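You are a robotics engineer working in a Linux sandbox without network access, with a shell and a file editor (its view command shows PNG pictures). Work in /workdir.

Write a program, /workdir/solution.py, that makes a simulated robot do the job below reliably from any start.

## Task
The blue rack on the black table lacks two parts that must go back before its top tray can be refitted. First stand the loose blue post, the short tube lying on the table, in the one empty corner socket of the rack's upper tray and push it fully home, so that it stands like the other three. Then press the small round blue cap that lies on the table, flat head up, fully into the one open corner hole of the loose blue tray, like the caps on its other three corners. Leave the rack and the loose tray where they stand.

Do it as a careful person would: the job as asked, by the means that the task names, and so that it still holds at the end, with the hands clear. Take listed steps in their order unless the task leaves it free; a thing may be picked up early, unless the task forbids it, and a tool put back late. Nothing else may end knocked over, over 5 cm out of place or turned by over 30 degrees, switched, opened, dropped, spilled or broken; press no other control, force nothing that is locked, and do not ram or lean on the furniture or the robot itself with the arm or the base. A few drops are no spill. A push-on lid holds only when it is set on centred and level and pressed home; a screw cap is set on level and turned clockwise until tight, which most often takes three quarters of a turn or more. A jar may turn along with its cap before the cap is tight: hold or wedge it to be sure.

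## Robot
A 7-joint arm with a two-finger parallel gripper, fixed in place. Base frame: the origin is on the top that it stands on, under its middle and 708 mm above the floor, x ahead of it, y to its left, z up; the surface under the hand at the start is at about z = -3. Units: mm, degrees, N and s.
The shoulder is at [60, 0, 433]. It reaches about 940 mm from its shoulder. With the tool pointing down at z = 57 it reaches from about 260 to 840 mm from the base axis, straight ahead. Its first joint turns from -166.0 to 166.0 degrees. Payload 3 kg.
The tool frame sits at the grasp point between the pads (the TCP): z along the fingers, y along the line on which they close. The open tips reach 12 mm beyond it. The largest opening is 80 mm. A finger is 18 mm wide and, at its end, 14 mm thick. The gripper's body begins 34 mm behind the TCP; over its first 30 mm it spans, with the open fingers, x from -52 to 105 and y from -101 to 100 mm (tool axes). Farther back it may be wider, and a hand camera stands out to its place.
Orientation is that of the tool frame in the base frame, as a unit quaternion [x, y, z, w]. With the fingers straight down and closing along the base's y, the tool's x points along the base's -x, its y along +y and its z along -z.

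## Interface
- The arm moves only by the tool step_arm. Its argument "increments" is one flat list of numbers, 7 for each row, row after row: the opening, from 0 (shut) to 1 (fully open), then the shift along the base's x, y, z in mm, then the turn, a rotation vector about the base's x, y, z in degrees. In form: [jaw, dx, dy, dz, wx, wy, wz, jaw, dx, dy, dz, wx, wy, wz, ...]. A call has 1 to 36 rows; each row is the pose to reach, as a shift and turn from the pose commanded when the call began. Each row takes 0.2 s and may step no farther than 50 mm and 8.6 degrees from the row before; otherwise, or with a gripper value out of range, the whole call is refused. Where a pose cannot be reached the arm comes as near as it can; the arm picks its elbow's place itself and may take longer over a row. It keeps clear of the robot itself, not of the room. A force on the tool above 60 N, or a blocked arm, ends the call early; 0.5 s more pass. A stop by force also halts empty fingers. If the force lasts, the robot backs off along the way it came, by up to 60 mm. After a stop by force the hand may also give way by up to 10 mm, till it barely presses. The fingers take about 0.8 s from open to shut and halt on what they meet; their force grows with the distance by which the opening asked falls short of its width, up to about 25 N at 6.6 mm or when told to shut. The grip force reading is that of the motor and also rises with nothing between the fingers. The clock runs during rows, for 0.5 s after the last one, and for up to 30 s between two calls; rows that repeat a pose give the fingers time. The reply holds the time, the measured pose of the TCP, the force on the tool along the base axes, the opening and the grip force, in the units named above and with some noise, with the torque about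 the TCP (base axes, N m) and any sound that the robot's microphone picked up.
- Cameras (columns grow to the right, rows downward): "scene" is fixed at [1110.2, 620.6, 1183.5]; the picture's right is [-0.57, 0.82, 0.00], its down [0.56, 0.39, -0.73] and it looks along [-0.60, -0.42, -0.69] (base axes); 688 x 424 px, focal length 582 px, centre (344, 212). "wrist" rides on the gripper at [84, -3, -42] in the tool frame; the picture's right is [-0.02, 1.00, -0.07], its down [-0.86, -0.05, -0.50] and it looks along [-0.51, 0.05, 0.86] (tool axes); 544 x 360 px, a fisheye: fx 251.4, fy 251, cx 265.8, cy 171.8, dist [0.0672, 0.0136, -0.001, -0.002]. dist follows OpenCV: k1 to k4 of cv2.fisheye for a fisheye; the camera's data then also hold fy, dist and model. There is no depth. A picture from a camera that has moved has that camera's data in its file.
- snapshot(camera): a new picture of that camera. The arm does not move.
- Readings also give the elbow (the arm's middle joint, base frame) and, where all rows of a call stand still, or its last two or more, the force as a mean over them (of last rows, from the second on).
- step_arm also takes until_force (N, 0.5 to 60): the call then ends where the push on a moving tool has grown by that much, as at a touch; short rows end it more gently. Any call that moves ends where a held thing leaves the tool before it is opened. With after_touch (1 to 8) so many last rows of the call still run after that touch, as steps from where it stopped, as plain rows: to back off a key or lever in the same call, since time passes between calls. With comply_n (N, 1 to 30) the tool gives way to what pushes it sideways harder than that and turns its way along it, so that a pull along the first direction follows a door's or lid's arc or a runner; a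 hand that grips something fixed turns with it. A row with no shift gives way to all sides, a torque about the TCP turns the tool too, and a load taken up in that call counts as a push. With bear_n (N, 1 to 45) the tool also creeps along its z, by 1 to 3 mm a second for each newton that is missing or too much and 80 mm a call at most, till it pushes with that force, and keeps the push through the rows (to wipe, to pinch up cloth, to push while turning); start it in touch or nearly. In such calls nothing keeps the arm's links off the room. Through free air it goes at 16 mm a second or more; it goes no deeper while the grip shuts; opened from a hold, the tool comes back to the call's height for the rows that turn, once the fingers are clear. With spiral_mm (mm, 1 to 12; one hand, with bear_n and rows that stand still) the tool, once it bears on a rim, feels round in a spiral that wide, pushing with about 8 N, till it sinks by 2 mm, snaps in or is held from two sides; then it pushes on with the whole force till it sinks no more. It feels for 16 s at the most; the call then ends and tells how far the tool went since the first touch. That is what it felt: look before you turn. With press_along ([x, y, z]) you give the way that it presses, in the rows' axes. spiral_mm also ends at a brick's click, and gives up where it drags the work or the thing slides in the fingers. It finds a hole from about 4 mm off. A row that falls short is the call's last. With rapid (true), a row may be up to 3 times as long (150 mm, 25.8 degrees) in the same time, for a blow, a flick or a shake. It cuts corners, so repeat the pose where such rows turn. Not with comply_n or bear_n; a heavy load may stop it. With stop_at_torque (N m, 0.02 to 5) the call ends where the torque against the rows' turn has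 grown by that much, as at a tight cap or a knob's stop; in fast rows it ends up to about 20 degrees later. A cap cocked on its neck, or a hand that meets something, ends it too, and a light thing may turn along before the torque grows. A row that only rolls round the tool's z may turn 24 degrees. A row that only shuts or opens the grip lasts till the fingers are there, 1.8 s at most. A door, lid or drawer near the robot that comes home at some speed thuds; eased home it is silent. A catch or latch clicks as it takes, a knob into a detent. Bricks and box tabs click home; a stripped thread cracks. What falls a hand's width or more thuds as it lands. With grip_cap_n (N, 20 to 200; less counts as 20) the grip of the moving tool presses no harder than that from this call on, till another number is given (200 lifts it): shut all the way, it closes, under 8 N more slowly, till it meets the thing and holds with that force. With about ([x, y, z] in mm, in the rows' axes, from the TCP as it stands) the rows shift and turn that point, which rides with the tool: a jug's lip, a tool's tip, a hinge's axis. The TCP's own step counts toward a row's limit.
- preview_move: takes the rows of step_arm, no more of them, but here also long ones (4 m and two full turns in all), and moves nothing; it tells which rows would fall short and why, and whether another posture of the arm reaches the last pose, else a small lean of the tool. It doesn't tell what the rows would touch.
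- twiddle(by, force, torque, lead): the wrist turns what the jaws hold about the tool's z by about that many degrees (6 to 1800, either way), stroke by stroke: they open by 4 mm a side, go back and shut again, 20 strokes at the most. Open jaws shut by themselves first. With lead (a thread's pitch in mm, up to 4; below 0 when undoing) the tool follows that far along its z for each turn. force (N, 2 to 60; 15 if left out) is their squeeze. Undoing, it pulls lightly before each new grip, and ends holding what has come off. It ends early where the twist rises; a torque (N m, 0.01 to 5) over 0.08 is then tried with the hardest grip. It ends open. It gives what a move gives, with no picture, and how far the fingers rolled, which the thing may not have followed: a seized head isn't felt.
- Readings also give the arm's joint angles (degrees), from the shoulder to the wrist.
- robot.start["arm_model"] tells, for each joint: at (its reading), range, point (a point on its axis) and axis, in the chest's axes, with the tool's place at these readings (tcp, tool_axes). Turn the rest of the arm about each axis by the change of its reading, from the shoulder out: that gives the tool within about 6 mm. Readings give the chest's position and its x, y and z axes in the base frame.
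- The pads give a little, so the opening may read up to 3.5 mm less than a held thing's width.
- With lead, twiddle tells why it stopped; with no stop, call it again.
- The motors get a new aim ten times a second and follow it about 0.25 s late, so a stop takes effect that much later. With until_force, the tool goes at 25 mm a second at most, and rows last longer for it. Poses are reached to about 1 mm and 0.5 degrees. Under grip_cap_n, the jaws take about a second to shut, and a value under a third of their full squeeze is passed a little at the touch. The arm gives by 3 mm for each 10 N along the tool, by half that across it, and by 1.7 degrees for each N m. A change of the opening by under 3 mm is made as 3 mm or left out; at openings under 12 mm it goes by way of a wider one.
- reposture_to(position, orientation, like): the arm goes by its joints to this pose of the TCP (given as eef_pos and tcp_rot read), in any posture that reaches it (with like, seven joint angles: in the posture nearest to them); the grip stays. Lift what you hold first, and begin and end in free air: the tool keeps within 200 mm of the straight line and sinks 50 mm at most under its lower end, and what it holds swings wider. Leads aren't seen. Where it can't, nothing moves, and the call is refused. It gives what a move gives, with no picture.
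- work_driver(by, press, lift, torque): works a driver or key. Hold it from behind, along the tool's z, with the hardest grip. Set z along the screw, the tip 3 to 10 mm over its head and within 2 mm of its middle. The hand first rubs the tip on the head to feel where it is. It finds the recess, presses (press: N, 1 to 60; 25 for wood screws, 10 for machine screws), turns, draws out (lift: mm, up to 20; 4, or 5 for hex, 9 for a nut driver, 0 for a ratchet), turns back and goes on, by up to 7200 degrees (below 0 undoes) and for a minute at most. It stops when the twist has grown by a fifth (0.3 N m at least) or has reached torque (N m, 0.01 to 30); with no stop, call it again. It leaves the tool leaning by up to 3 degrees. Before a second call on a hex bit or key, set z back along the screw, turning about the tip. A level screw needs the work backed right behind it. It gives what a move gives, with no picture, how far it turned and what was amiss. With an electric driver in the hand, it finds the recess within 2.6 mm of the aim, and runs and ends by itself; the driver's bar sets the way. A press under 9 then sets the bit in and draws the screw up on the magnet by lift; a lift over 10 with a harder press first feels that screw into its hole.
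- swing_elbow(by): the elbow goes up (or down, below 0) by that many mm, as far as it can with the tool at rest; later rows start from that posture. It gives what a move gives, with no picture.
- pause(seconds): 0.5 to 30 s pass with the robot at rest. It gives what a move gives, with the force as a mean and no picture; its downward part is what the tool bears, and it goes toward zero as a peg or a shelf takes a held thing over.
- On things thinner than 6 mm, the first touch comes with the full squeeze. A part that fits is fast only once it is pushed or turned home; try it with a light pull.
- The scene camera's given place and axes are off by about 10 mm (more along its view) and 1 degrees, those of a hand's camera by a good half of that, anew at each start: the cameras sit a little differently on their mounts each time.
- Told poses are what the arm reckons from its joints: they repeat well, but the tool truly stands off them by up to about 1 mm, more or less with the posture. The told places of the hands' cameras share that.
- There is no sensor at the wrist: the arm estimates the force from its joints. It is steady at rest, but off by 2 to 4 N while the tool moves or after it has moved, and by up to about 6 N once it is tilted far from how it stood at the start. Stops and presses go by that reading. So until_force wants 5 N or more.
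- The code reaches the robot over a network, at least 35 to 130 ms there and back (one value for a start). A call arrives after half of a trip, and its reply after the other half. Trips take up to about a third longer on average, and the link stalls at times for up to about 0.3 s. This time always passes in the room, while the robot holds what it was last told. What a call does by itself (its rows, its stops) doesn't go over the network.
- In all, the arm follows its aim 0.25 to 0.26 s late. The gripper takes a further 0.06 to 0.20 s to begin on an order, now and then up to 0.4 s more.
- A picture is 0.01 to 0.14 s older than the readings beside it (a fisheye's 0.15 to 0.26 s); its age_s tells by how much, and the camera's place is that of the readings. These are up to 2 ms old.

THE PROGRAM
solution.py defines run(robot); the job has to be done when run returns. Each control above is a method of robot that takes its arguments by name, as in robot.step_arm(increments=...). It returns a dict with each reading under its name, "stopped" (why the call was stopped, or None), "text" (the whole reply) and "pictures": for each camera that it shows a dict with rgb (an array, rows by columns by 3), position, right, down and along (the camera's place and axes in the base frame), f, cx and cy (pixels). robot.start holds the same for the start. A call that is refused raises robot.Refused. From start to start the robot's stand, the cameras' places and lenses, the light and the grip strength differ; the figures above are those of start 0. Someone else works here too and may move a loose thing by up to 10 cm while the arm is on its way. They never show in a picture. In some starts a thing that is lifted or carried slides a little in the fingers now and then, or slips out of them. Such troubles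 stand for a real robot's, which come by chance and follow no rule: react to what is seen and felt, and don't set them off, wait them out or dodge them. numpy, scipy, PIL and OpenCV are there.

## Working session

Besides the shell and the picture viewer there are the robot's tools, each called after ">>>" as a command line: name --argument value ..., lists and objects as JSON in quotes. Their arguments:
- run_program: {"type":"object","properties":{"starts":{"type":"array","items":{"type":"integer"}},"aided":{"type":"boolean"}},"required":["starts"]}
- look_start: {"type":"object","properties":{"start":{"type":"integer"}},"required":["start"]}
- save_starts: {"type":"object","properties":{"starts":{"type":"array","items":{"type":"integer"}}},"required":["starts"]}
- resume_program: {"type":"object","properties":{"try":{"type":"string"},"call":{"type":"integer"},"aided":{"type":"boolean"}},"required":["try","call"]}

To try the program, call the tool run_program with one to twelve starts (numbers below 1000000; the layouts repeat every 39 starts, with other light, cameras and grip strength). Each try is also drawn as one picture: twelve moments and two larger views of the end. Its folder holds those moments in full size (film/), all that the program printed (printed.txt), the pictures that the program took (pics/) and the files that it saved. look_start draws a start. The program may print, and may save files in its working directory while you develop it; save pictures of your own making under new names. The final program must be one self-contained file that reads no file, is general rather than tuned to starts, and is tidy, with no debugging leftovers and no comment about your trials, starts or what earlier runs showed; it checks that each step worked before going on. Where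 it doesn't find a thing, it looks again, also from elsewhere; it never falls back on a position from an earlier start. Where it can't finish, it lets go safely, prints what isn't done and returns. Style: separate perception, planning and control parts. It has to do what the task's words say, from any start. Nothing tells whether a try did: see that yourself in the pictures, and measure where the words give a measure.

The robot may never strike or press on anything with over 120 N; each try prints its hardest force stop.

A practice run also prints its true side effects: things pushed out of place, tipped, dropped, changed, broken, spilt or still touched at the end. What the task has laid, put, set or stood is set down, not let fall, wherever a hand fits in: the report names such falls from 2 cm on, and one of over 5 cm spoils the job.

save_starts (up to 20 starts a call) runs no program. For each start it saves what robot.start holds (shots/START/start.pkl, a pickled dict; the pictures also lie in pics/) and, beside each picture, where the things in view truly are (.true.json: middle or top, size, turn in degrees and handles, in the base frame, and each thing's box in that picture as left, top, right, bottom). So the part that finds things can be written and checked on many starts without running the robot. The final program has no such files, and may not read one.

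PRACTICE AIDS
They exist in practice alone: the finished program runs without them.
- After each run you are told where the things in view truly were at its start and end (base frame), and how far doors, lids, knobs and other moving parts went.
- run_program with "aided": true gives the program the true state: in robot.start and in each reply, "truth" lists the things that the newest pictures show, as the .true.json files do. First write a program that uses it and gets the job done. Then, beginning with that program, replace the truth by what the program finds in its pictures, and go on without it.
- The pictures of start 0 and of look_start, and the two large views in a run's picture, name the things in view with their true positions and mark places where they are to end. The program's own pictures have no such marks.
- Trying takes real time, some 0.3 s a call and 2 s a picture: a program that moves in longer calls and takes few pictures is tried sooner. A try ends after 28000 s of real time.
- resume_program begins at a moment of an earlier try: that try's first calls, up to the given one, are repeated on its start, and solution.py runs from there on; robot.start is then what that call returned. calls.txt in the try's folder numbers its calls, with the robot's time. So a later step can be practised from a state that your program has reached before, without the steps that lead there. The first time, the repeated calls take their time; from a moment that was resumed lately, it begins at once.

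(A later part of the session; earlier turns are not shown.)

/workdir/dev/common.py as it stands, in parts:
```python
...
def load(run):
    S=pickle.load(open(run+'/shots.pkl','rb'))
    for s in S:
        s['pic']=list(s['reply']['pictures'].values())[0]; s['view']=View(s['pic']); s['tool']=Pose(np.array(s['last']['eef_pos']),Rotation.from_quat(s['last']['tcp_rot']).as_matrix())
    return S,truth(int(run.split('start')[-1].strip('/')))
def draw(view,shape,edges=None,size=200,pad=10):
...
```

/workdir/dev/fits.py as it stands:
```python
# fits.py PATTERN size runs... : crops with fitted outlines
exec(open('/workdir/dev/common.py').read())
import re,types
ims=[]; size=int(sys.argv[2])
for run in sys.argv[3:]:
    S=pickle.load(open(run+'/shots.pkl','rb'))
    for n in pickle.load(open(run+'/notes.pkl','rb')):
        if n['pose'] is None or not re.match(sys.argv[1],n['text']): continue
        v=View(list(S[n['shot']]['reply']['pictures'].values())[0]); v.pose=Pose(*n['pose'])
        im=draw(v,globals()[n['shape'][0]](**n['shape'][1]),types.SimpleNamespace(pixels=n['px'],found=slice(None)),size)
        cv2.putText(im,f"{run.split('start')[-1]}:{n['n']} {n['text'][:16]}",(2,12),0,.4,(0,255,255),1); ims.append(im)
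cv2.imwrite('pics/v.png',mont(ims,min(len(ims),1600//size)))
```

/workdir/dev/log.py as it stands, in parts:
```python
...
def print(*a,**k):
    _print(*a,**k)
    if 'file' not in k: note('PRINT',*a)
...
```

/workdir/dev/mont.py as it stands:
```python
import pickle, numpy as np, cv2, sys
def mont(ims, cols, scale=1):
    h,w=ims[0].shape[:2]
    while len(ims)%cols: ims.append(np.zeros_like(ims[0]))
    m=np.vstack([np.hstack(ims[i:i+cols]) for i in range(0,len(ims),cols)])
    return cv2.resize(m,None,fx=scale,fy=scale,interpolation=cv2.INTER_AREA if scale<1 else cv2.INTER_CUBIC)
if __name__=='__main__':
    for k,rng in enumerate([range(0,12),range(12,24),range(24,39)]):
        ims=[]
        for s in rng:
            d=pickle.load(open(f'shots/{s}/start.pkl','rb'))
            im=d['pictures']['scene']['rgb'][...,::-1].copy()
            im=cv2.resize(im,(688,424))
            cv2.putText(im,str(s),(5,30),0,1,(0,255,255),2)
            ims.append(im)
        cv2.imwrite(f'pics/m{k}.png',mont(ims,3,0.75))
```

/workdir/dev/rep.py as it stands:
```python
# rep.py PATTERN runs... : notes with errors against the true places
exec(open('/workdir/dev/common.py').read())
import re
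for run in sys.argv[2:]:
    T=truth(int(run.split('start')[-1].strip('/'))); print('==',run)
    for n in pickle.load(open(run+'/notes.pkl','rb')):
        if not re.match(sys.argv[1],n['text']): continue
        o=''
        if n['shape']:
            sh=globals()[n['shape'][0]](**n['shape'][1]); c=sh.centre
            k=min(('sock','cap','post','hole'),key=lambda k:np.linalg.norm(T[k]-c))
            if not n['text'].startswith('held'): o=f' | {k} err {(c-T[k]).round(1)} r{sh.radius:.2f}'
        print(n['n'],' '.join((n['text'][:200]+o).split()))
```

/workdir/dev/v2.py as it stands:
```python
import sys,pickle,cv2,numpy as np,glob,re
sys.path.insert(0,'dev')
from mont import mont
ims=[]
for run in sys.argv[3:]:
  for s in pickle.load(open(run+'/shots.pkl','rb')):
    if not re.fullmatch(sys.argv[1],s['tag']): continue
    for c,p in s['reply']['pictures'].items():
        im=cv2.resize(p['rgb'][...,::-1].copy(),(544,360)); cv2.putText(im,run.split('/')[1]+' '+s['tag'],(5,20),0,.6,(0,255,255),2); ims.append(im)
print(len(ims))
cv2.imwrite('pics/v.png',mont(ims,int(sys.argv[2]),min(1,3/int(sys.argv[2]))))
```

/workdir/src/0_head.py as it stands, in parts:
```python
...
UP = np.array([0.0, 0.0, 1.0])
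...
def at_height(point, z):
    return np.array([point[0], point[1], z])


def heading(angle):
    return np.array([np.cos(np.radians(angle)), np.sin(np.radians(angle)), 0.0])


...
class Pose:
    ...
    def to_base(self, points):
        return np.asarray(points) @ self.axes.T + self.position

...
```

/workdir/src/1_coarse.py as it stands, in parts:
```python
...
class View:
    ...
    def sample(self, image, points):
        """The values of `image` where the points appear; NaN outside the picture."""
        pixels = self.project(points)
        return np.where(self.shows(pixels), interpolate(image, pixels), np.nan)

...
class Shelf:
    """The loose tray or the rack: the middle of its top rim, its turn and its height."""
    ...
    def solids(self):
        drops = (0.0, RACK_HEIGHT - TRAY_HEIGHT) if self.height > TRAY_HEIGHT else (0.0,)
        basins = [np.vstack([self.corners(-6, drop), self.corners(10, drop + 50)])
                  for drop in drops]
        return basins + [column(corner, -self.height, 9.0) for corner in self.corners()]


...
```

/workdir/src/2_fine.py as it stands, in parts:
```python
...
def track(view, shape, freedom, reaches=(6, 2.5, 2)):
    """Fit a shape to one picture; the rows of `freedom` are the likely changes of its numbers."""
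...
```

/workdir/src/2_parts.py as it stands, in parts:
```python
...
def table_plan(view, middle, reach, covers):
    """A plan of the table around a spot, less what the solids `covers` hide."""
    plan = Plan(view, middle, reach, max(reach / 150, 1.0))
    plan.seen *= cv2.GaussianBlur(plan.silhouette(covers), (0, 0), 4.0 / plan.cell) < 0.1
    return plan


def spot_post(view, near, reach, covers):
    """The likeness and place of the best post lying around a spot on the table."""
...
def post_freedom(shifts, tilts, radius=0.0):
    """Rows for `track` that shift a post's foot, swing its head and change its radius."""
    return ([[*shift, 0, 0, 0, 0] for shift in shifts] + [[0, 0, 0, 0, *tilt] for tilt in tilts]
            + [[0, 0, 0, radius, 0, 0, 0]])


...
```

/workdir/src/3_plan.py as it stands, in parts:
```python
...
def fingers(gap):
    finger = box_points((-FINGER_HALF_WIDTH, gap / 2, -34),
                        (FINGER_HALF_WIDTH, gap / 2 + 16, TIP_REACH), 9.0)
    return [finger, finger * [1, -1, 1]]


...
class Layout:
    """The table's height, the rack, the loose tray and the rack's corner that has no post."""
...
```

View /workdir/runs/016_start7/film.png

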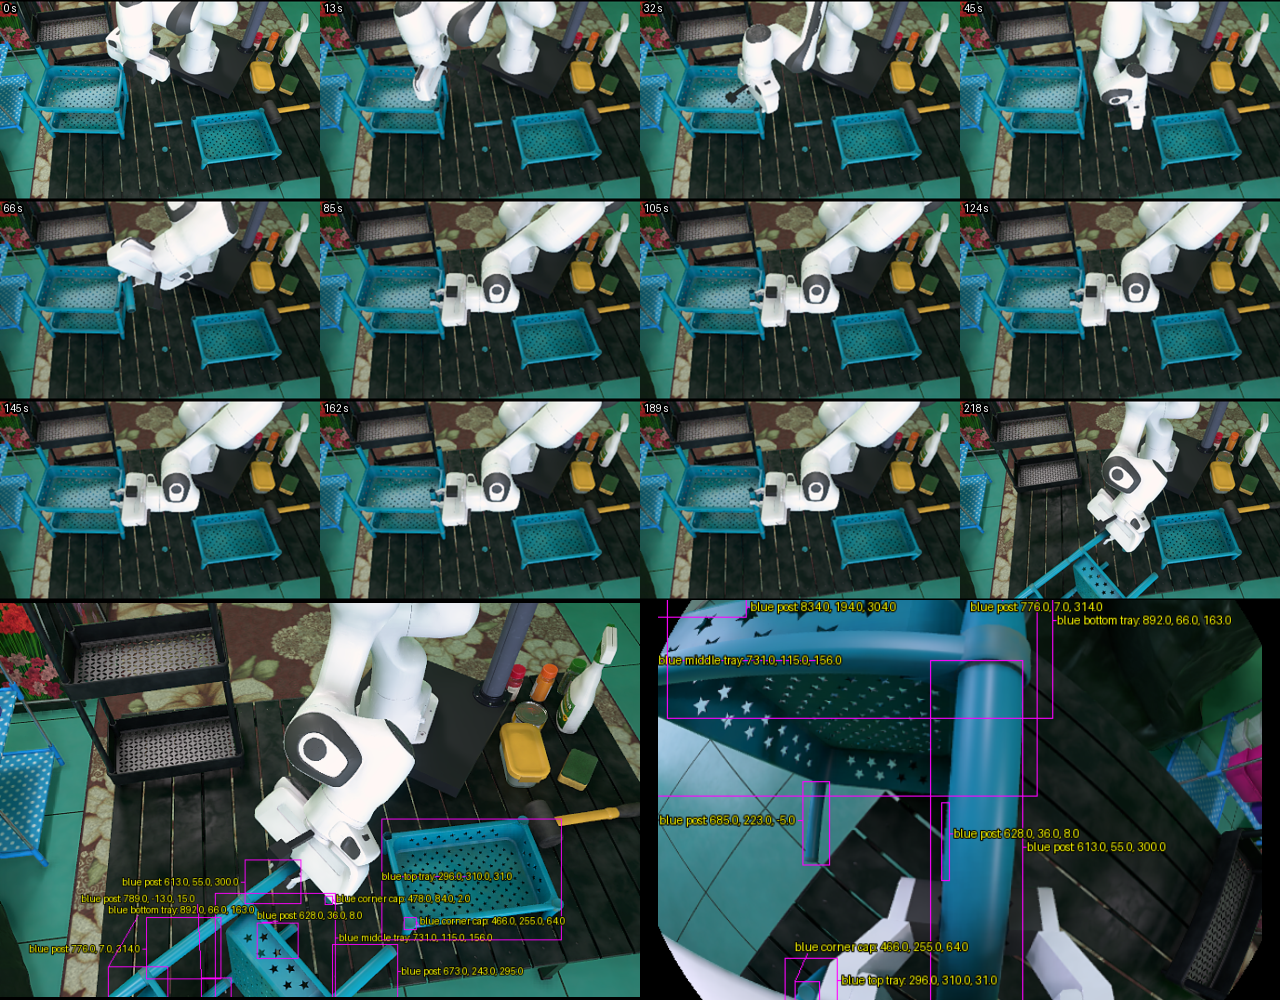

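```bash
cd /workdir && sed -n '/^46 /,/^92 /p' runs/016_start7/log.txt | sed 's/the force on the tool changed by as much as was asked; t//' | cut -c1-210; cat dev/tr.py; python3 dev/tr.py runs/016_start7; python3 dev/v2.py measure_grip 3 runs/016_start7
```

```text
46 repos 68.1 [523.0, -97.4, 364.9] F [0.1, 3.8, -0.3] g 18.0 q [99, 36, -90, 151, -93, 49, -201] {'like': [99, 35, -90, 151, -93, 50, -201]} 
47 pause 69.2 [523.1, -97.4, 364.6] F [0.1, 3.8, -0.3] g 18.0 q [99, 36, -90, 151, -93, 49, -201] {} 
48 snap measure_grip
   # held 0.81 HeldPost(foot=([67.9 , 0.35, 2.33]), axis=([-1., 0., -0.]), radius=(9.9), shown=52.0) [524.47 -99.15 359.69] r9.90
49 step_ 70.7 [522.0, -97.4, 320.0] F [-0.1, 3.9, 0.6] g 18.0 q [89, 40, -77, 150, -92, 50, -194] {'d': [-0.8, 0.1, -44.4]} 
50 pause 71.8 [521.9, -97.2, 319.8] F [0.0, 4.6, 0.3] g 18.0 q [89, 40, -77, 150, -92, 50, -194] {} 
51 snap measure_grip
   # held 0.81 HeldPost(foot=([68.1 , 0.5 , 2.34]), axis=([-1., -0., 0.]), radius=(9.9), shown=52.0) [523.41 -99.1 314.69] r9.90
52 step_ 73.1 [522.9, -97.3, 310.5] F [-0.5, 4.1, 4.8] g 18.0 q [88, 41, -75, 149, -92, 49, -193] {'d': [0.3, 0.1, -10.4]} 
53 step_ 74.1 [521.5, -97.3, 309.4] F [0.9, 4.3, 6.1] g 18.0 q [87, 41, -75, 149, -91, 50, -194] {'d': [-0.7, 0.2, -1.1]} 
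54 step_ 75.1 [522.3, -97.0, 309.1] F [0.5, 4.2, 6.2] g 18.0 q [87, 41, -75, 149, -91, 49, -194] {'d': [0.7, 0.2, -0.0]} 
55 step_ 78.3 [522.8, -97.4, 303.2] F [-0.3, 5.3, 4.0] g 18.0 q [86, 42, -73, 148, -90, 50, -192] {'until_force': 18, 'd': [-0.0, -0.0, -27.0]} stopped in row 13:  heard: snap
   # peck [-0. 0. 0.] 1.19 [-0.30 5.30 4.00] 
56 step_ 79.0 [522.1, -96.8, 308.5] F [0.0, 4.0, -0.4] g 18.0 q [87, 41, -75, 149, -92, 49, -193] {'d': [0.0, 0.0, 6.2]} 
57 step_ 79.9 [522.3, -96.9, 321.2] F [0.1, 4.7, 0.3] g 18.0 q [89, 39, -77, 150, -91, 50, -195] {'d': [0.1, -0.3, 11.9]} 
58 pause 81.0 [522.6, -97.2, 320.7] F [-1.0, 4.2, -0.5] g 18.0 q [89, 39, -77, 150, -92, 50, -195] {} 
59 snap measure_grip
   # held 0.75 HeldPost(foot=([68.1 , 0.36, 2.23]), axis=([-1., 0., -0.]), radius=(9.9), shown=52.0) [524.06 -98.94 315.6 ] r9.90
60 step_ 82.3 [522.4, -96.8, 309.9] F [0.4, 4.4, 0.5] g 18.0 q [87, 40, -75, 149, -92, 50, -193] {'d': [-0.4, -0.1, -11.3]} 
61 step_ 85.5 [522.7, -97.3, 303.3] F [-0.1, 5.2, 2.7] g 18.0 q [86, 41, -73, 149, -91, 50, -192] {'until_force': 18, 'd': [-0.0, -0.0, -27.0]} stopped in row 13: 
   # peck [-0. 0. 0.] 1.09 [-0.10 5.20 2.70] 
62 step_ 86.3 [521.9, -97.5, 308.9] F [-0.1, 4.9, 0.3] g 18.0 q [87, 40, -75, 149, -92, 50, -193] {'d': [0.0, 0.0, 6.1]} 
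63 step_ 87.2 [522.5, -98.4, 309.6] F [-0.1, 5.1, 0.5] g 18.0 q [87, 40, -75, 149, -92, 50, -193] {'d': [1.0, -1.0, 0.5]} 
64 step_ 90.5 [524.0, -98.1, 303.3] F [-0.3, 4.7, 2.4] g 18.0 q [86, 41, -73, 148, -91, 50, -192] {'until_force': 18, 'd': [-0.0, -0.0, -27.0]} stopped in row 13: 
   # peck [ 0.69 -1.22 0. ] 1.09 [-0.30 4.70 2.40] 
65 step_ 91.2 [523.1, -98.3, 308.8] F [0.3, 5.2, -0.6] g 18.0 q [87, 40, -74, 149, -92, 50, -193] {'d': [0.0, 0.0, 6.1]} 
66 step_ 92.2 [521.6, -96.3, 309.9] F [-0.2, 4.4, -0.8] g 18.0 q [87, 40, -75, 149, -92, 50, -193] {'d': [-1.6, 2.2, 0.6]} 
67 step_ 95.3 [521.8, -96.0, 303.6] F [-0.3, 3.9, 3.3] g 18.0 q [86, 41, -73, 149, -91, 50, -192] {'until_force': 18, 'd': [-0.0, -0.0, -27.0]} stopped in row 13: 
   # peck [-0.69 1.22 0. ] 0.79 [-0.30 3.90 3.30] 
68 step_ 96.1 [521.6, -95.9, 308.9] F [-0.1, 4.3, -1.1] g 18.0 q [87, 40, -74, 149, -91, 50, -193] {'d': [0.0, 0.0, 5.8]} 
69 step_ 97.1 [521.5, -98.9, 309.4] F [0.0, 4.7, -0.9] g 18.0 q [87, 40, -74, 149, -92, 50, -193] {'d': [-0.1, -2.6, 0.5]} 
70 step_ 100.0 [522.0, -98.6, 303.4] F [0.0, 4.8, 2.8] g 18.0 q [86, 41, -73, 149, -91, 50, -192] {'until_force': 18, 'd': [-0.0, -0.0, -27.0]} stopped in row 12: 
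   # peck [-0.71 -1.21 0. ] 0.99 [0.00 4.80 2.80] 
71 step_ 100.8 [520.9, -99.1, 309.1] F [-0.2, 3.4, 0.1] g 18.0 q [87, 40, -75, 149, -92, 50, -193] {'d': [0.0, 0.0, 6.0]} 
72 step_ 101.8 [523.6, -97.3, 309.1] F [0.4, 5.2, -0.7] g 18.0 q [87, 40, -74, 149, -92, 50, -193] {'d': [2.7, 1.8, 0.3]} 
73 step_ 104.7 [525.2, -96.7, 303.4] F [0.6, 5.8, 3.4] g 18.0 q [85, 41, -73, 148, -91, 50, -192] {'until_force': 18, 'd': [-0.0, -0.0, -27.0]} stopped in row 12: 
   # peck [ 1.4 -0. -0. ] 0.99 [0.60 5.80 3.40] 
74 step_ 105.5 [523.7, -97.3, 308.7] F [-1.3, 4.2, -0.7] g 18.0 q [86, 40, -74, 149, -92, 50, -193] {'d': [0.0, 0.0, 6.0]} 
75 step_ 106.5 [520.9, -96.6, 309.2] F [-0.9, 4.1, -0.5] g 18.0 q [87, 40, -74, 149, -92, 51, -193] {'d': [-2.9, -0.0, 0.7]} 
76 step_ 107.5 [521.6, -97.4, 310.1] F [-0.8, 4.0, -0.6] g 18.0 q [87, 39, -75, 149, -92, 50, -194] {'d': [-0.1, -0.7, 0.2]} 
77 step_ 108.5 [520.1, -97.4, 309.7] F [-0.2, 4.5, -0.3] g 18.0 q [87, 39, -75, 150, -92, 50, -193] {'d': [-0.8, 0.1, -0.7]} 
78 step_ 111.4 [520.9, -97.5, 303.7] F [-0.9, 4.2, 2.9] g 18.0 q [86, 40, -73, 149, -92, 50, -192] {'until_force': 18, 'd': [-0.0, -0.0, -27.0]} stopped in row 12: 
   # peck [-1.4 0. 0. ] 0.69 [-0.90 4.20 2.90] 
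79 step_ 112.2 [520.1, -97.6, 308.9] F [-0.2, 4.2, -1.2] g 18.0 q [87, 39, -74, 149, -92, 51, -193] {'d': [0.0, 0.0, 5.7]} 
80 step_ 113.2 [522.6, -96.0, 309.4] F [0.8, 4.0, -0.4] g 18.0 q [87, 39, -74, 149, -92, 50, -193] {'d': [2.8, 1.5, 0.5]} 
81 step_ 116.1 [523.6, -96.0, 303.6] F [-0.3, 5.1, 2.0] g 18.0 q [86, 40, -73, 149, -92, 50, -192] {'until_force': 18, 'd': [-0.0, -0.0, -27.0]} stopped in row 12: 
   # peck [0.71 1.21 0. ] 0.79 [-0.30 5.10 2.00] 
82 step_ 116.9 [523.2, -95.8, 309.0] F [-0.1, 3.0, -1.1] g 18.0 q [87, 39, -74, 149, -92, 50, -193] {'d': [0.0, 0.0, 5.8]} 
83 step_ 117.7 [522.4, -97.4, 320.2] F [-0.2, 3.6, -0.4] g 18.0 q [89, 38, -77, 150, -92, 51, -195] {'d': [-1.0, -1.5, 11.4]} 
84 pause 118.8 [522.3, -96.9, 320.2] F [-0.4, 3.9, -0.4] g 18.0 q [89, 38, -77, 150, -92, 51, -195] {} 
85 snap measure_grip
   # held 0.81 HeldPost(foot=([62.75, 0.42, 2.76]), axis=([-1. , -0. , -0.01]), radius=(9.9), shown=52.0) [523.41 -98.56 320.44] r9.90
86 step_ 120.1 [522.6, -97.8, 304.0] F [-0.4, 4.1, 0.5] g 18.0 q [86, 40, -73, 149, -92, 50, -193] {'d': [0.3, -0.5, -16.1]} 
87 step_ 122.2 [523.2, -98.0, 303.4] F [-0.9, 3.6, 1.2] g 18.0 q [85, 40, -73, 149, -92, 51, -193] {'until_force': 18, 'd': [-0.0, -0.0, -27.0]} stopped in row 7: h
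   # peck [-0. 0. 0.] -4.33 [-0.90 3.60 1.20] 
88 step_ 123.0 [522.3, -98.4, 304.2] F [-0.3, 3.2, -0.6] g 18.0 q [86, 39, -73, 149, -92, 50, -193] {'d': [0.0, 0.0, 0.7]} 
89 step_ 124.0 [523.4, -97.8, 304.1] F [-0.3, 3.3, -0.9] g 18.0 q [85, 39, -73, 149, -92, 50, -193] {'d': [1.0, -0.2, -0.1]} 
90 step_ 125.0 [522.7, -99.0, 303.7] F [-0.1, 5.0, 0.4] g 18.0 q [85, 39, -73, 149, -92, 50, -193] {'d': [-0.1, -0.8, -0.0]} 
91 step_ 126.0 [523.8, -98.5, 304.3] F [0.5, 4.6, -0.9] g 18.0 q [85, 39, -73, 149, -92, 50, -193] {'d': [0.6, 0.4, 0.4]} 
92 step_ 128.0 [524.7, -98.5, 303.5] F [0.1, 5.9, 1.7] g 18.0 q [85, 39, -73, 148, -92, 50, -193] {'until_force': 18, 'd': [-0.0, -0.0, -27.0]} stopped in row 6: h
import sys,pickle,numpy as np
from scipy.spatial.transform import Rotation as Rot
for run in sys.argv[1:]:
  for s in pickle.load(open(run+'/shots.pkl','rb')):
    p=np.array(s['last']['eef_pos']); R=Rot.from_quat(s['last']['tcp_rot']).as_matrix()
    c=[t for t in s['reply']['truth'] if t['name'] in('blue post','blue corner cap')]
    t=min(c,key=lambda t:np.linalg.norm(p-t['centre']))
    print(s['tag'],p,t['name'],t['centre'],t['yaw'],t['tilt'],t['foot_top_z'],'in tool',(R.T@(t['centre']-p)).round(1))
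find_layout [458.8 -29.2 412.6] blue post [354.0, -197.0, 283.0] -150.0 0 [220.0, 346.0] in tool [ 104.8 -167.8  129.6]
survey [370.   23.5 415.1] blue post [354.0, -197.0, 283.0] -150.0 0 [220.0, 346.0] in tool [  21.9 -202.6  157.5]
find_socket [517.  -67.  404.6] blue post [354.0, -197.0, 283.0] -150.0 0 [220.0, 346.0] in tool [ -90.2 -195.4  109.2]
measure_socket [ 534.  -116.3  347.9] blue post [354.0, -197.0, 283.0] -150.0 0 [220.0, 346.0] in tool [ -64.7 -178.3   84.5]
measure_socket [ 530.  -105.9  279.4] blue post [524.0, -99.0, 115.0] -150.0 0 [52.0, 178.0] in tool [-36.8  -6.5 160.4]
measure_socket [566.4 -38.1 277.9] blue post [524.0, -99.0, 115.0] -150.0 0 [52.0, 178.0] in tool [-14.4 -68.2 164.9]
measure_socket [589.7 -79.2 286.3] blue post [524.0, -99.0, 115.0] -150.0 0 [52.0, 178.0] in tool [-11.9  60.4 174. ]
measure_socket [514.2 -98.6 284.8] blue post [524.0, -99.0, 115.0] -150.0 0 [52.0, 178.0] in tool [-19.9  -3.5 168.9]
measure_socket [ 523.9 -112.6  405.6] blue post [354.0, -197.0, 283.0] -150.0 0 [220.0, 346.0] in tool [-103.7  141.9  141.9]
pick [349.7  43.5  79.4] blue post [364.0, 34.0, 6.0] -141.0 90 [-4.0, 16.0] in tool [15.9 -5.3 73.5]
measure_grip [351.9  49.    9.7] blue post [364.0, 34.0, 6.0] -141.0 90 [-4.0, 16.0] in tool [19.3 -0.   3.6]
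measure_grip [523.1 -97.4 364.6] blue post [525.0, -99.0, 345.0] 30.0 1 [282.0, 408.0] in tool [19.6  0.9  2.4]
measure_grip [521.9 -97.2 319.8] blue post [524.0, -99.0, 300.0] 30.0 0 [237.0, 363.0] in tool [19.8  0.9  2.6]
measure_grip [522.6 -97.2 320.7] blue post [524.0, -99.0, 301.0] 30.0 1 [238.0, 364.0] in tool [19.7  0.4  2.2]
measure_grip [522.3 -96.9 320.2] blue post [524.0, -99.0, 300.0] 30.0 0 [237.0, 363.0] in tool [20.2  0.4  2.7]
5
```

View /workdir/pics/v.png

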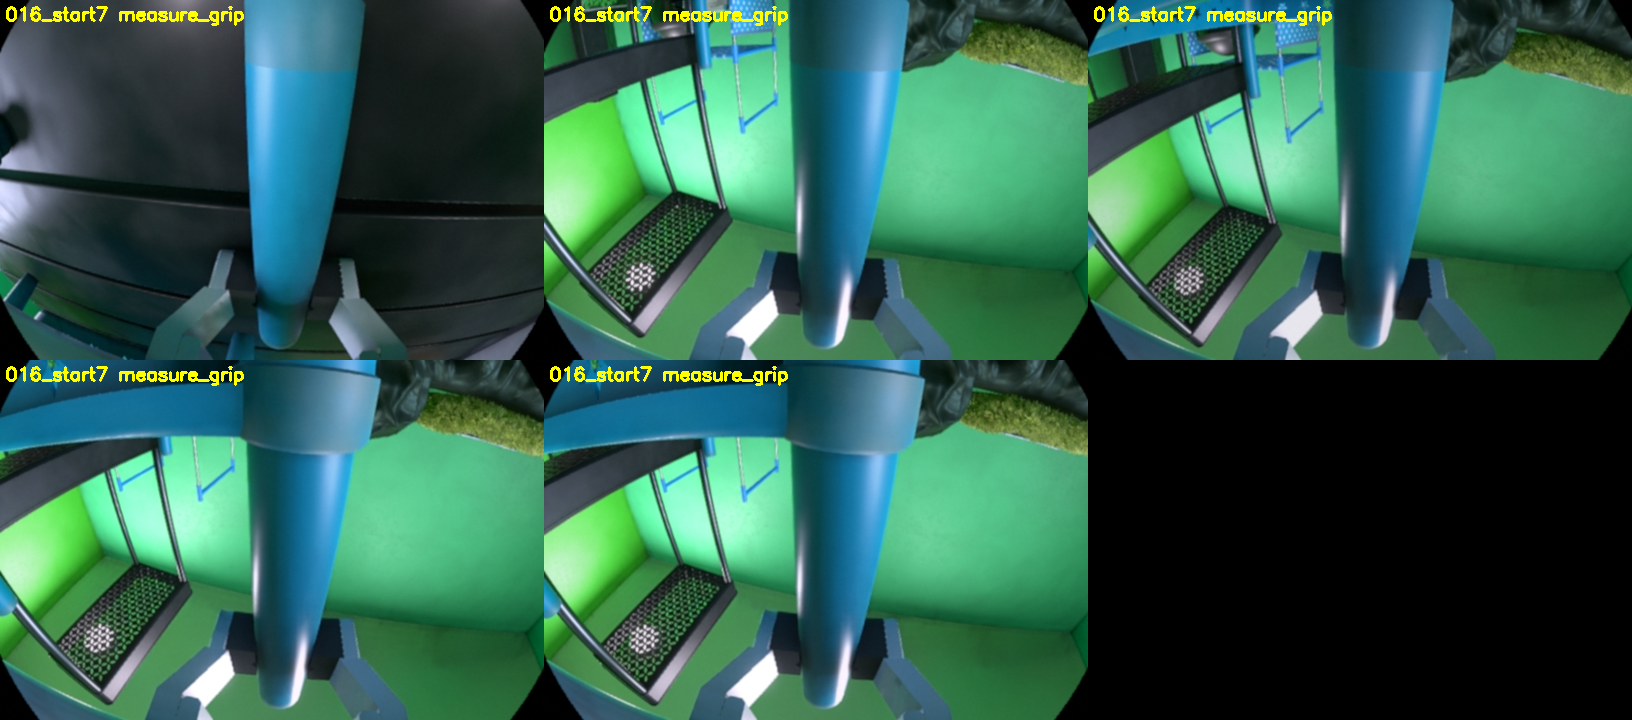

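```bash
cd /workdir && python3 dev/rep.py 'calib|gauge|peck|PRINT|post|pressed|hole|cap' runs/016_start[1-68] | cut -c1-150 | sed 's/PostGrip(headward=([^)]*), //'; python3 dev/fits.py 'post' 400 runs/016*
```

```text
== runs/016_start1
34 calibrated [-0.11 -0.87 -1.13 -0.39 0.1 -0.09] [0.77 0.97 0.94 0.94 1.00 1.00 0.97] | sock err [ 0. 0.4 -1.1] r10.25
39 post 0.94 0.86 distance=70.0, skew=0) | post err [-0.3 0.2 0. ] r9.76
45 gauge [ 0.31 -1.21]
60 peck [0. 0. 0.] 11.81 [1.30 0.40 2.60]
68 pressed 1.11 [0.10 0.90 0.30]
77 cap 0.76 0.81 | cap err [-0.5 0.7 0.5] r11.57
89 hole 0.85 0.77 0.81 | hole err [ 1.4 -0. 0.5] r12.09
93 peck [0. 0. 0.] 7.70 [-6.40 -6.80 41.70]
98 hole 0.85 0.90 0.05 | hole err [-0.2 -4.1 0.5] r12.45
103 pressed 0.00 [0.40 -0.10 0.20]
106 hole 0.86 0.87 0.10 | hole err [ 2.4 -4. 0.5] r12.30
106 PRINT The post and the cap are home.
== runs/016_start2
28 calibrated [-6.38 2.11 3.2 -0.06 -0.29 0.19] [0.97 0.97 0.94 0.90 0.81 1.00 0.97] | sock err [ 0.1 -0.2 -0. ] r10.24
33 post 0.94 0.83 distance=70.0, skew=0) | post err [0.2 0.1 1. ] r9.79
39 gauge [-0.23 -0.44]
50 peck [-0. 0. 0.] 14.29 [-0.60 -2.40 -0.30]
58 pressed 0.23 [-1.30 -1.30 -1.90]
66 cap 0.87 0.72 | cap err [ 0.4 -0.4 0.5] r11.82
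76 hole 0.77 0.77 1.32 | hole err [-0.9 0.7 0.7] r12.10
79 peck [-0. 0. 0.] 2.80 [-0.40 -0.40 -0.80]
82 peck [ 0.98 -1. 0. ] 8.00 [0.40 -0.40 0.80]
87 hole 0.83 0.97 0.06 | hole err [ 7.3 -1.1 0.7] r12.40
92 pressed -0.30 [1.00 -0.30 -1.20]
95 hole 0.82 1.00 0.40 | hole err [4.2 1.7 0.7] r12.08
95 PRINT The post and the cap are home.
== runs/016_start3
28 calibrated [-8.7 2.26 -6.58 -0.08 -0.32 0.12] [0.81 0.94 0.97 0.90 0.94 1.00 0.97] | sock err [ 0.3 0.2 -1. ] r10.02
33 post 0.98 0.86 distance=70.0, skew=0) | post err [0.1 0.6 3.1] r9.63
36 post 0.98 0.83 distance=70.0, skew=0) | post err [0.6 0.2 3.1] r9.63
42 gauge [-0.59 -1.29]
53 peck [0. 0. 0.] 13.19 [-2.90 -0.30 2.50]
60 pressed 1.22 [-1.20 -1.70 -1.00]
68 cap 0.99 0.72 | cap err [ 0.3 -0.7 0. ] r11.98
76 PRINT Setback in pressing the cap into the loose tray's open hole: the arm met something (the held thing left the tool; the commanded pose is now t
85 cap 0.98 0.92 | cap err [-27.1 9.7 0. ] r11.85
96 hole 0.86 0.84 0.77 | hole err [ 0.3 0.9 -0.1] r12.25
98 peck [0. 0. 0.] 2.20 [-0.30 -2.10 0.70]
101 peck [-1.06 -0.92 0. ] 6.60 [-1.10 0.70 -0.50]
106 hole 0.93 0.97 0.12 | hole err [-4.5 -1. -0.1] r12.53
111 pressed 0.20 [-1.00 -0.60 -1.40]
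114 hole 0.82 1.00 0.26 | hole err [-2.2 0.9 -0.1] r11.99
114 PRINT The post and the cap are home.
== runs/016_start4
29 calibrated [5.02 2.84 8.41 0.02 0.23 0.27] [0.87 0.94 0.90 0.87 0.90 0.94 1.00] | sock err [-0. 0.5 0.6] r10.40
34 post 0.89 0.79 distance=70.0, skew=0) | post err [-2.1 2.3 3. ] r9.66
40 gauge [ 0.18 -0.05]
51 peck [0. 0. 0.] 14.85 [1.90 -0.20 2.50]
59 pressed -0.79 [-0.10 0.70 -0.60]
67 cap 0.96 0.69 | cap err [0.4 0.4 0.2] r11.85
78 hole 0.85 0.90 1.44 | hole err [-0. 0.3 0.3] r11.80
80 peck [-0. 0. 0.] 7.90 [-1.70 1.00 3.40]
85 hole 0.86 1.00 0.14 | hole err [ 2.8 -2.6 0.3] r12.46
90 pressed -0.30 [0.30 -1.10 -0.10]
93 hole 0.88 0.90 0.24 | hole err [-0.9 1.1 0.3] r12.23
93 PRINT The post and the cap are home.
== runs/016_start5
28 calibrated [ 2.27 -5.89 -1.64 0.34 -0.38 0.33] [0.81 0.74 0.94 0.94 0.81 0.90 0.90] | sock err [0.4 0. 0.3] r10.19
33 post 0.89 0.86 distance=70.0, skew=0) | post err [ 0.3 -0.1 3. ] r9.62
39 gauge [ 0.33 -1.12]
54 peck [-0. 0. 0.] 14.49 [-1.00 -2.80 2.50]
62 pressed 0.19 [-0.30 -0.50 0.20]
71 cap 0.94 0.75 | cap err [0.5 0.7 0.8] r11.79
82 hole 0.86 0.94 1.46 | hole err [0.4 0.5 0.8] r11.95
86 peck [-0. 0. 0.] 2.70 [-0.20 1.60 0.10]
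89 peck [ 1.1 -0.87 0. ] 7.10 [-1.10 0.50 -0.30]
94 hole 0.87 1.00 0.16 | hole err [ 6.5 -4.4 0.8] r12.47
99 pressed 0.00 [0.30 0.60 -0.20]
102 hole 0.91 0.87 0.26 | hole err [2.9 0.5 0.8] r12.25
102 PRINT The post and the cap are home.
== runs/016_start6
26 calibrated [ 3.06 -2.79 -3.99 0.13 0.13 -0.38] [0.97 0.97 0.97 1.00 0.81 0.97 0.97] | sock err [ 0.1 -0.5 -0.1] r10.25
31 post 0.91 0.73 distance=70.0, skew=0) | post err [-10.9 13.3 -1.9] r9.98
34 post 0.91 0.91 distance=62.0, skew=0) | post err [-0.5 0.8 -1.9] r10.02
37 post 0.91 0.86 distance=70.0, skew=0) | post err [ 0.3 -0.2 -1.9] r10.03
43 gauge [ 0.13 -0.62]
55 peck [0. 0. 0.] 13.91 [-0.30 -1.90 2.20]
62 pressed 0.44 [-1.50 0.50 -2.10]
70 cap 0.98 0.75 | cap err [ 1.3 -0.3 0.1] r11.87
80 hole 0.84 0.84 1.39 | hole err [0.1 0.2 0.4] r12.00
82 peck [-0. 0. 0.] 8.40 [-2.40 -1.60 2.70]
87 hole 0.87 1.00 0.15 | hole err [ 3.9 -1.6 0.4] r12.38
92 pressed -0.20 [-0.20 -0.70 -0.90]
95 hole 0.90 0.90 0.23 | hole err [0.5 2.1 0.4] r12.18
95 PRINT The post and the cap are home.
== runs/016_start8
29 calibrated [ 3.77 0.17 16.53 -0.67 0.31 -0.5 ] [0.58 0.97 0.84 0.94 0.84 1.00 0.71] | sock err [ 0.5 0.9 -1.6] r10.15
34 post 0.95 0.83 distance=70.0, skew=0) | post err [-0.7 -0.4 2. ] r9.71
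40 gauge [-0.47 -1.02]
51 peck [0. 0. 0.] 13.29 [0.50 -3.60 1.80]
58 pressed 1.97 [-0.30 0.30 -0.90]
66 cap 0.98 0.75 | cap err [ 0.7 -0.7 -0.4] r11.94
76 hole 0.80 0.74 1.28 | hole err [-0.5 -0.1 -0.2] r12.09
78 peck [-0. 0. 0.] 3.30 [-0.30 0.30 -0.70]
81 peck [ 1.02 -0.96 0. ] 8.80 [0.90 1.10 1.40]
86 hole 0.80 1.00 0.05 | hole err [ 4.2 -5. -0.2] r12.39
91 pressed -0.30 [-0.10 1.70 -1.50]
94 hole 0.87 0.97 0.18 | hole err [-0.2 -2.6 -0.2] r12.25
94 PRINT The post and the cap are home.
```

View /workdir/pics/v.png

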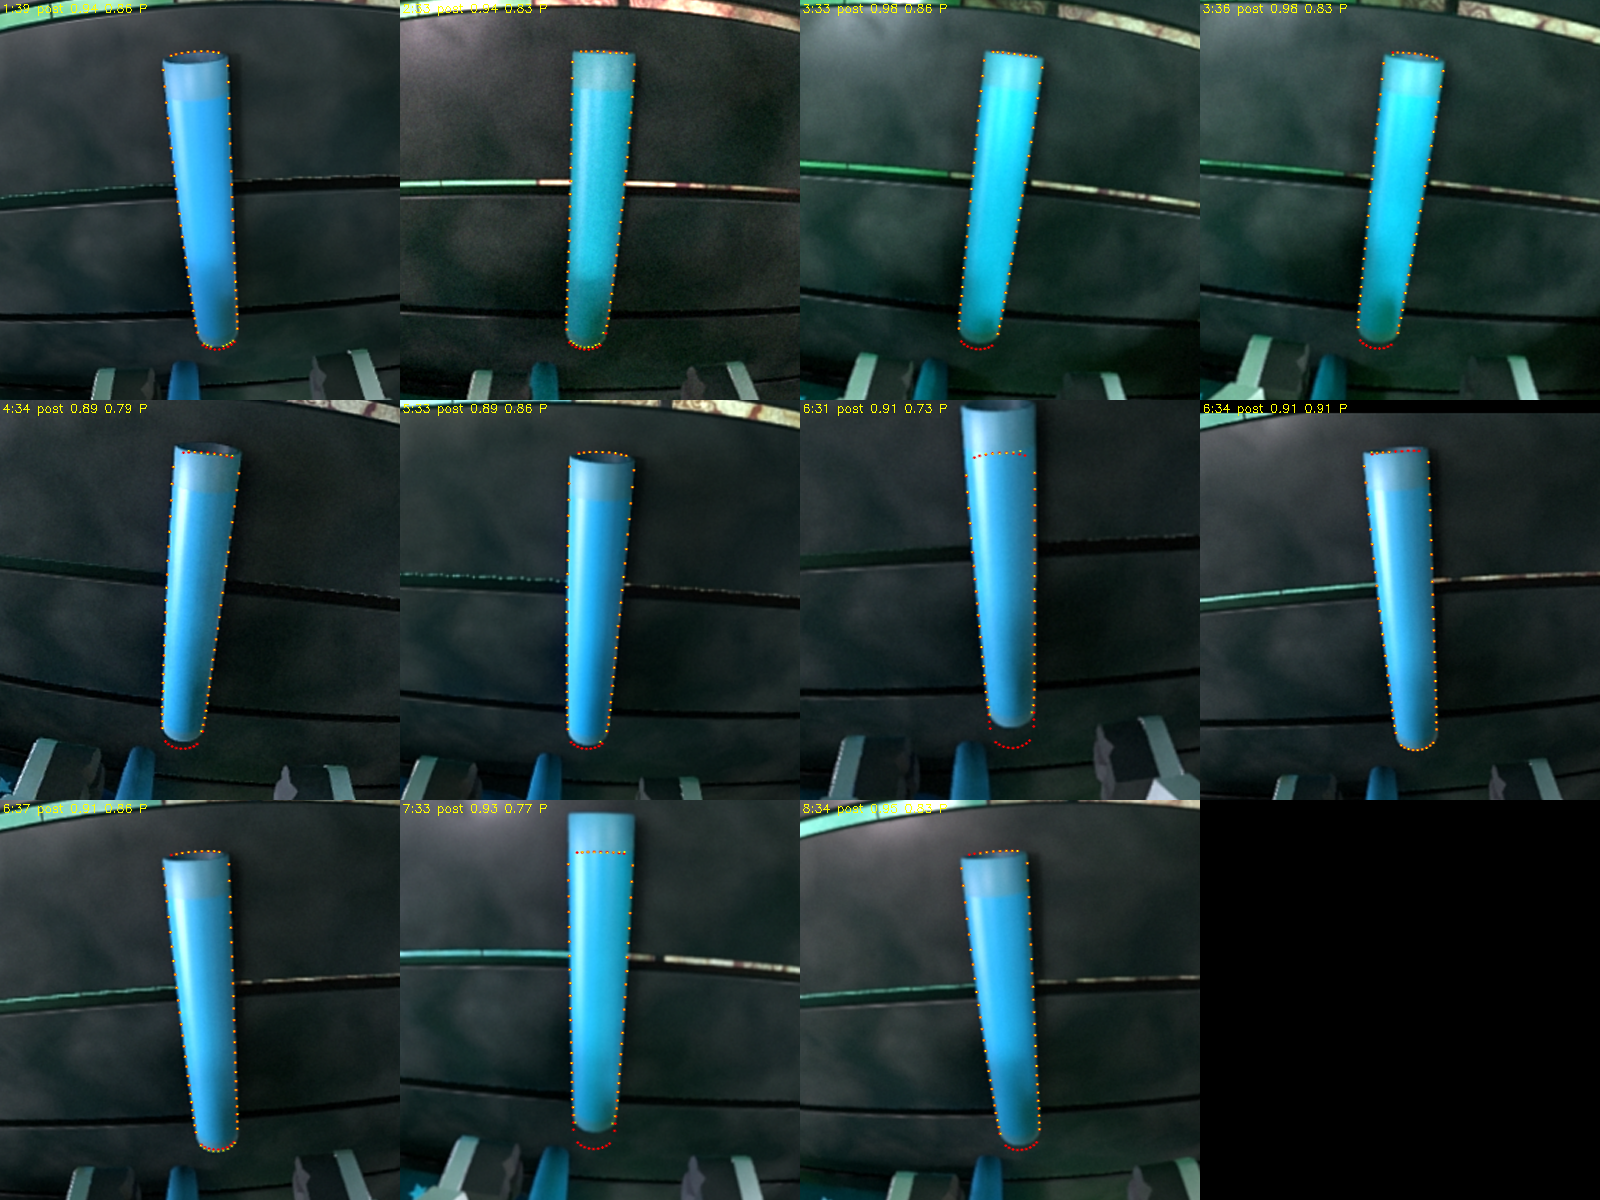

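```bash
cd /workdir && grep -h "passed its limit\|left the tool\|heard" runs/016_start[1-68]/log.txt | sed 's/the force on the tool changed by as much as was asked; t//; s/q \[[^]]*\]//' | cut -c1-220; sed -n '/^72 /,/^79 /p' runs/016_start3/log.txt | cut -c1-200; cat > dev/t14.py <<'E'
exec(open('/workdir/dev/common.py').read())
for run in sorted(glob.glob('runs/01[56]*')):
    S,T=load(run)
    N=pickle.load(open(run+'/notes.pkl','rb'))
    n=[n for n in N if n['text'].startswith('post')][0]
    s=S[n['shot']]; v=s['view']; v.pose=Pose(*n['pose'])
    ax=heading(T['yaw']+90); ax*=np.sign(ax@(v.eye-T['post']))
    P=T['post']+UP*9+np.outer([-56,-30,0,30,56,80],ax)
    r,g,b=[v.sample(v.rgb[...,k],P) for k in range(3)]
    R,G,B=cv2.split(v.rgb); st=(B-R)/(B+R+60)
    print(run,v.sample(v.blue,P),(b-r)/(b+r+60),np.percentile(st,[50,80,98]))
E
python3 dev/t14.py
```

```text
60 step_ 87.6 [340.1, -388.1, 291.1] F [1.3, 0.4, 2.6] g 18.3  {'until_force': 18, 'd': [-0.0, -0.0, -27.0]} stopped in row 24:  heard: snap
94 step_ 147.8 [318.0, -81.9, 78.5] F [-0.7, 2.9, 1.8] g 44.1  {'d': [0.0, 0.0, 0.0]} stopped in row 1: the force on the tool passed its limit at 60 N (the readi
102 step_ 161.8 [315.8, -85.6, 81.9] F [-0.5, 0.4, 3.8] g 0.0  {'until_force': 42.0, 'd': [-0.0, -0.0, -40.0]} stopped in row 27:  heard: snap
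50 step_ 74.9 [586.5, -87.2, 291.0] F [-0.6, -2.4, -0.3] g 17.8  {'until_force': 18, 'd': [-0.0, -0.0, -27.0]} stopped in row 26:  heard: snap
82 step_ 134.8 [375.3, 138.0, 76.7] F [0.4, -0.4, 0.8] g 21.8  {'until_force': 12, 'd': [-0.0, -0.0, -27.0]} stopped in row 17: the force on the tool passed its limit at 60 N (the read
91 step_ 151.5 [382.5, 137.8, 80.8] F [-0.4, -0.1, 4.6] g 0.0  {'until_force': 42.0, 'd': [-0.0, -0.0, -40.0]} stopped in row 26:  heard: snap
53 step_ 80.8 [464.0, 89.5, 290.8] F [-2.9, -0.3, 2.5] g 18.2  {'until_force': 18, 'd': [-0.0, -0.0, -27.0]} stopped in row 26:  heard: snap
76 repos 122.0 [363.0, 273.0, 107.9] F [-1.6, -1.1, -1.0] g 0.0  {'like': [114, 24, -36, 156, 75, 14, 45]} the held thing left the tool; the commanded pose is now the measured one heard: thud
   # PRINT Setback in pressing the cap into the loose tray's open hole: the arm met something (the held thing left the tool; the commanded pose is now the measured one). 
101 step_ 159.6 [225.5, 290.1, 75.2] F [-1.1, 0.7, -0.5] g 22.1  {'until_force': 12, 'd': [-0.0, -0.0, -27.0]} stopped in row 15: the force on the tool passed its limit at 60 N (the read
110 step_ 176.2 [221.8, 289.7, 78.4] F [-1.3, -3.2, 6.8] g 0.0  {'until_force': 42.0, 'd': [-0.0, -0.0, -40.0]} stopped in row 27:  heard: snap
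51 step_ 75.4 [522.9, -33.8, 291.5] F [1.9, -0.2, 2.5] g 18.0  {'until_force': 18, 'd': [-0.0, -0.0, -27.0]} stopped in row 27:  heard: snap
89 step_ 147.4 [306.8, 186.5, 78.4] F [-2.8, 0.4, 9.0] g 0.0  {'until_force': 42.0, 'd': [-0.0, -0.0, -40.0]} stopped in row 26:  heard: snap
54 step_ 80.3 [532.9, 8.7, 288.3] F [-1.0, -2.8, 2.5] g 17.8  {'until_force': 18, 'd': [-0.0, -0.0, -27.0]} stopped in row 26:  heard: snap
89 step_ 143.5 [295.3, 208.7, 75.7] F [-1.1, 0.5, -0.3] g 21.7  {'until_force': 12, 'd': [-0.0, -0.0, -27.0]} stopped in row 15: the force on the tool passed its limit at 60 N (the read
98 step_ 160.4 [300.0, 205.1, 79.2] F [-4.5, 0.3, 7.9] g 0.0  {'until_force': 42.0, 'd': [-0.0, -0.0, -40.0]} stopped in row 27:  heard: snap
55 step_ 81.2 [536.4, -31.8, 293.1] F [-0.3, -1.9, 2.2] g 18.0  {'until_force': 18, 'd': [-0.0, -0.0, -27.0]} stopped in row 26:  heard: snap
91 step_ 148.0 [320.3, 186.3, 83.5] F [-1.6, 1.1, 3.6] g 0.0  {'until_force': 42.0, 'd': [-0.0, -0.0, -40.0]} stopped in row 27:  heard: snap
51 step_ 80.6 [509.4, 19.4, 287.6] F [0.5, -3.6, 1.8] g 17.8  {'until_force': 18, 'd': [-0.0, -0.0, -27.0]} stopped in row 24:  heard: snap
90 step_ 153.2 [290.3, 230.0, 78.9] F [-2.5, 0.2, 1.4] g 0.0  {'until_force': 42.0, 'd': [-0.0, -0.0, -40.0]} stopped in row 27:  heard: snap
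72 step_ 116.5 [395.3, 263.7, 8.9] F [-0.7, -1.3, -0.3] g 43.8 q [92, 58, -38, 130, 93, 32, -24] {'d': [-0.0, -0.1, 3.0]} 
73 step_ 117.5 [395.4, 263.5, 8.9] F [-0.6, -1.8, 0.1] g 22.1 q [92, 58, -38, 130, 93, 32, -25] {'d': [0.0, 0.0, 0.0]} 
74 step_ 118.7 [395.0, 263.2, 68.9] F [-1.5, -0.4, 0.3] g 22.1 q [97, 49, -45, 137, 84, 33, -19] {'d': [0.0, 0.0, 60.0]} 
   # darkness [0.07 0.06 0.47 0.08] 
75 repos 120.8 [395.5, 262.3, 109.1] F [-1.9, -1.1, 0.2] g 22.1 q [98, 41, -48, 141, 75, 30, -14] {'like': [101, 43, -51, 141, 77, 33, -15]} 
76 repos 122.0 [363.0, 273.0, 107.9] F [-1.6, -1.1, -1.0] g 0.0 q [100, 38, -45, 144, 74, 27, -3] {'like': [114, 24, -36, 156, 75, 14, 45]} the held thing left the tool; the commanded pose is now the 
   # PRINT Setback in pressing the cap into the loose tray's open hole: the arm met something (the held thing left the tool; the commanded pose is now the measured one). 
77 step_ 123.4 [364.2, 272.1, 107.9] F [-1.0, -0.5, -1.1] g 79.8 q [100, 38, -45, 144, 74, 28, -3] {'d': [0.0, 0.0, 0.0]} 
78 repos 126.1 [351.7, 186.5, 412.2] F [-2.8, -2.8, 1.6] g 79.8 q [35, -18, -3, 138, 1, 86, 4] {'like': [36, -17, -4, 138, 1, 86, 4]} 
79 pause 127.2 [351.6, 186.8, 411.9] F [-2.8, -2.6, 1.7] g 79.8 q [35, -17, -3, 138, 1, 86, 4] {} 
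runs/015_start0 [1.   1.   1.   1.   0.52 0.  ] [ 0.41  0.51  0.38  0.33  0.21 -0.06] [0.09 0.13 0.47]
runs/015_start18 [1.   1.   1.   1.   0.83 0.  ] [0.44 0.45 0.49 0.48 0.26 0.11] [0.08 0.12 0.45]
runs/015_start21 [1.   1.   1.   1.   0.92 0.  ] [ 0.45  0.47  0.47  0.46  0.27 -0.14] [0.08 0.12 0.44]
runs/016_start1 [1.   1.   1.   1.   0.62 0.  ] [ 0.41  0.53  0.56  0.53  0.27 -0.  ] [0.08 0.12 0.54]
runs/016_start2 [0.98 1.   1.   1.   0.56  nan] [0.4  0.51 0.56 0.51 0.24  nan] [0.03 0.07 0.51]
runs/016_start3 [1.   1.   1.   1.   0.73 0.  ] [ 0.46  0.63  0.62  0.6   0.33 -0.03] [0.08 0.12 0.6 ]
runs/016_start4 [1.   1.   1.   1.   0.82 0.  ] [ 0.54  0.56  0.53  0.51  0.28 -0.02] [0.08 0.12 0.49]
runs/016_start5 [1.   1.   1.   1.   0.86 0.  ] [ 0.6   0.63  0.62  0.59  0.33 -0.11] [0.08 0.13 0.56]
runs/016_start6 [1.   1.   1.   1.   0.86 0.  ] [0.41 0.5  0.51 0.51 0.28 0.07] [0.07 0.1  0.47]
runs/016_start7 [1.   1.   1.   1.   0.68  nan] [0.54 0.57 0.56 0.54 0.29  nan] [0.08 0.14 0.55]
runs/016_start8 [1.   1.   1.   1.   0.39 0.  ] [0.43 0.56 0.59 0.53 0.22 0.16] [0.05 0.1  0.54]
```

```bash
cd /workdir && cat > dev/t14.py <<'E'
exec(open('/workdir/dev/common.py').read())
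ims=[]
for run in ['runs/016_start6','runs/016_start7','runs/016_start4']:
    S,T=load(run)
    N=pickle.load(open(run+'/notes.pkl','rb'))
    n=[n for n in N if n['text'].startswith('post')][0]
    s=S[n['shot']]; v=s['view']; v.pose=Pose(*n['pose']); W=T['W']; yaw=T['yaw']
    L=Layout(T['table'],Shelf(W.to_base([200,594,238]),yaw-9.3,238),Shelf(W.to_base([0,0,70]),yaw,70),None)
    cov=L.rack.solids()+L.tray.solids()+[s['tool'].to_base(f) for f in fingers(44)]
    near=at_height(T['post'],n['shape'][1]['foot'][2]-9.9)
    l,p=spot_post(v,near,120,cov); print(l,p.centre-T['post'])
    across=np.cross(UP,p.axis); fr=post_freedom([5*p.axis,5*across],[8*across],.5)
    for r in ((14,),(14,5),(14,5,2.5)):
        q,e=track(v,p,fr,r); print(r,q.centre-T['post']); ims.append(draw(v,q,e,300))
    pl=table_plan(v,near+UP*9.9,150,cov); ims.append(cv2.resize((np.dstack([pl.blue,pl.blue,1-pl.seen])*255).astype(np.uint8),(300,300)))
cv2.imwrite('pics/v.png',mont(ims,4))
E
python3 dev/t14.py
```

```text
0.9195194 [-4.88  7.32 -1.88]
(14,) [-1.06  2.96 -1.88]
(14, 5) [-1.19  2.93 -1.88]
(14, 5, 2.5) [-1.63  2.56 -1.88]Traceback (most recent call last):
  File "/workdir/dev/t14.py", line 4, in <module>
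    S,T=load(run)
        ~~~~^^^^^
  File "<string>", line 39, in load
  File "<string>", line 32, in truth
TypeError: 'numpy.ndarray' object is not callable
```

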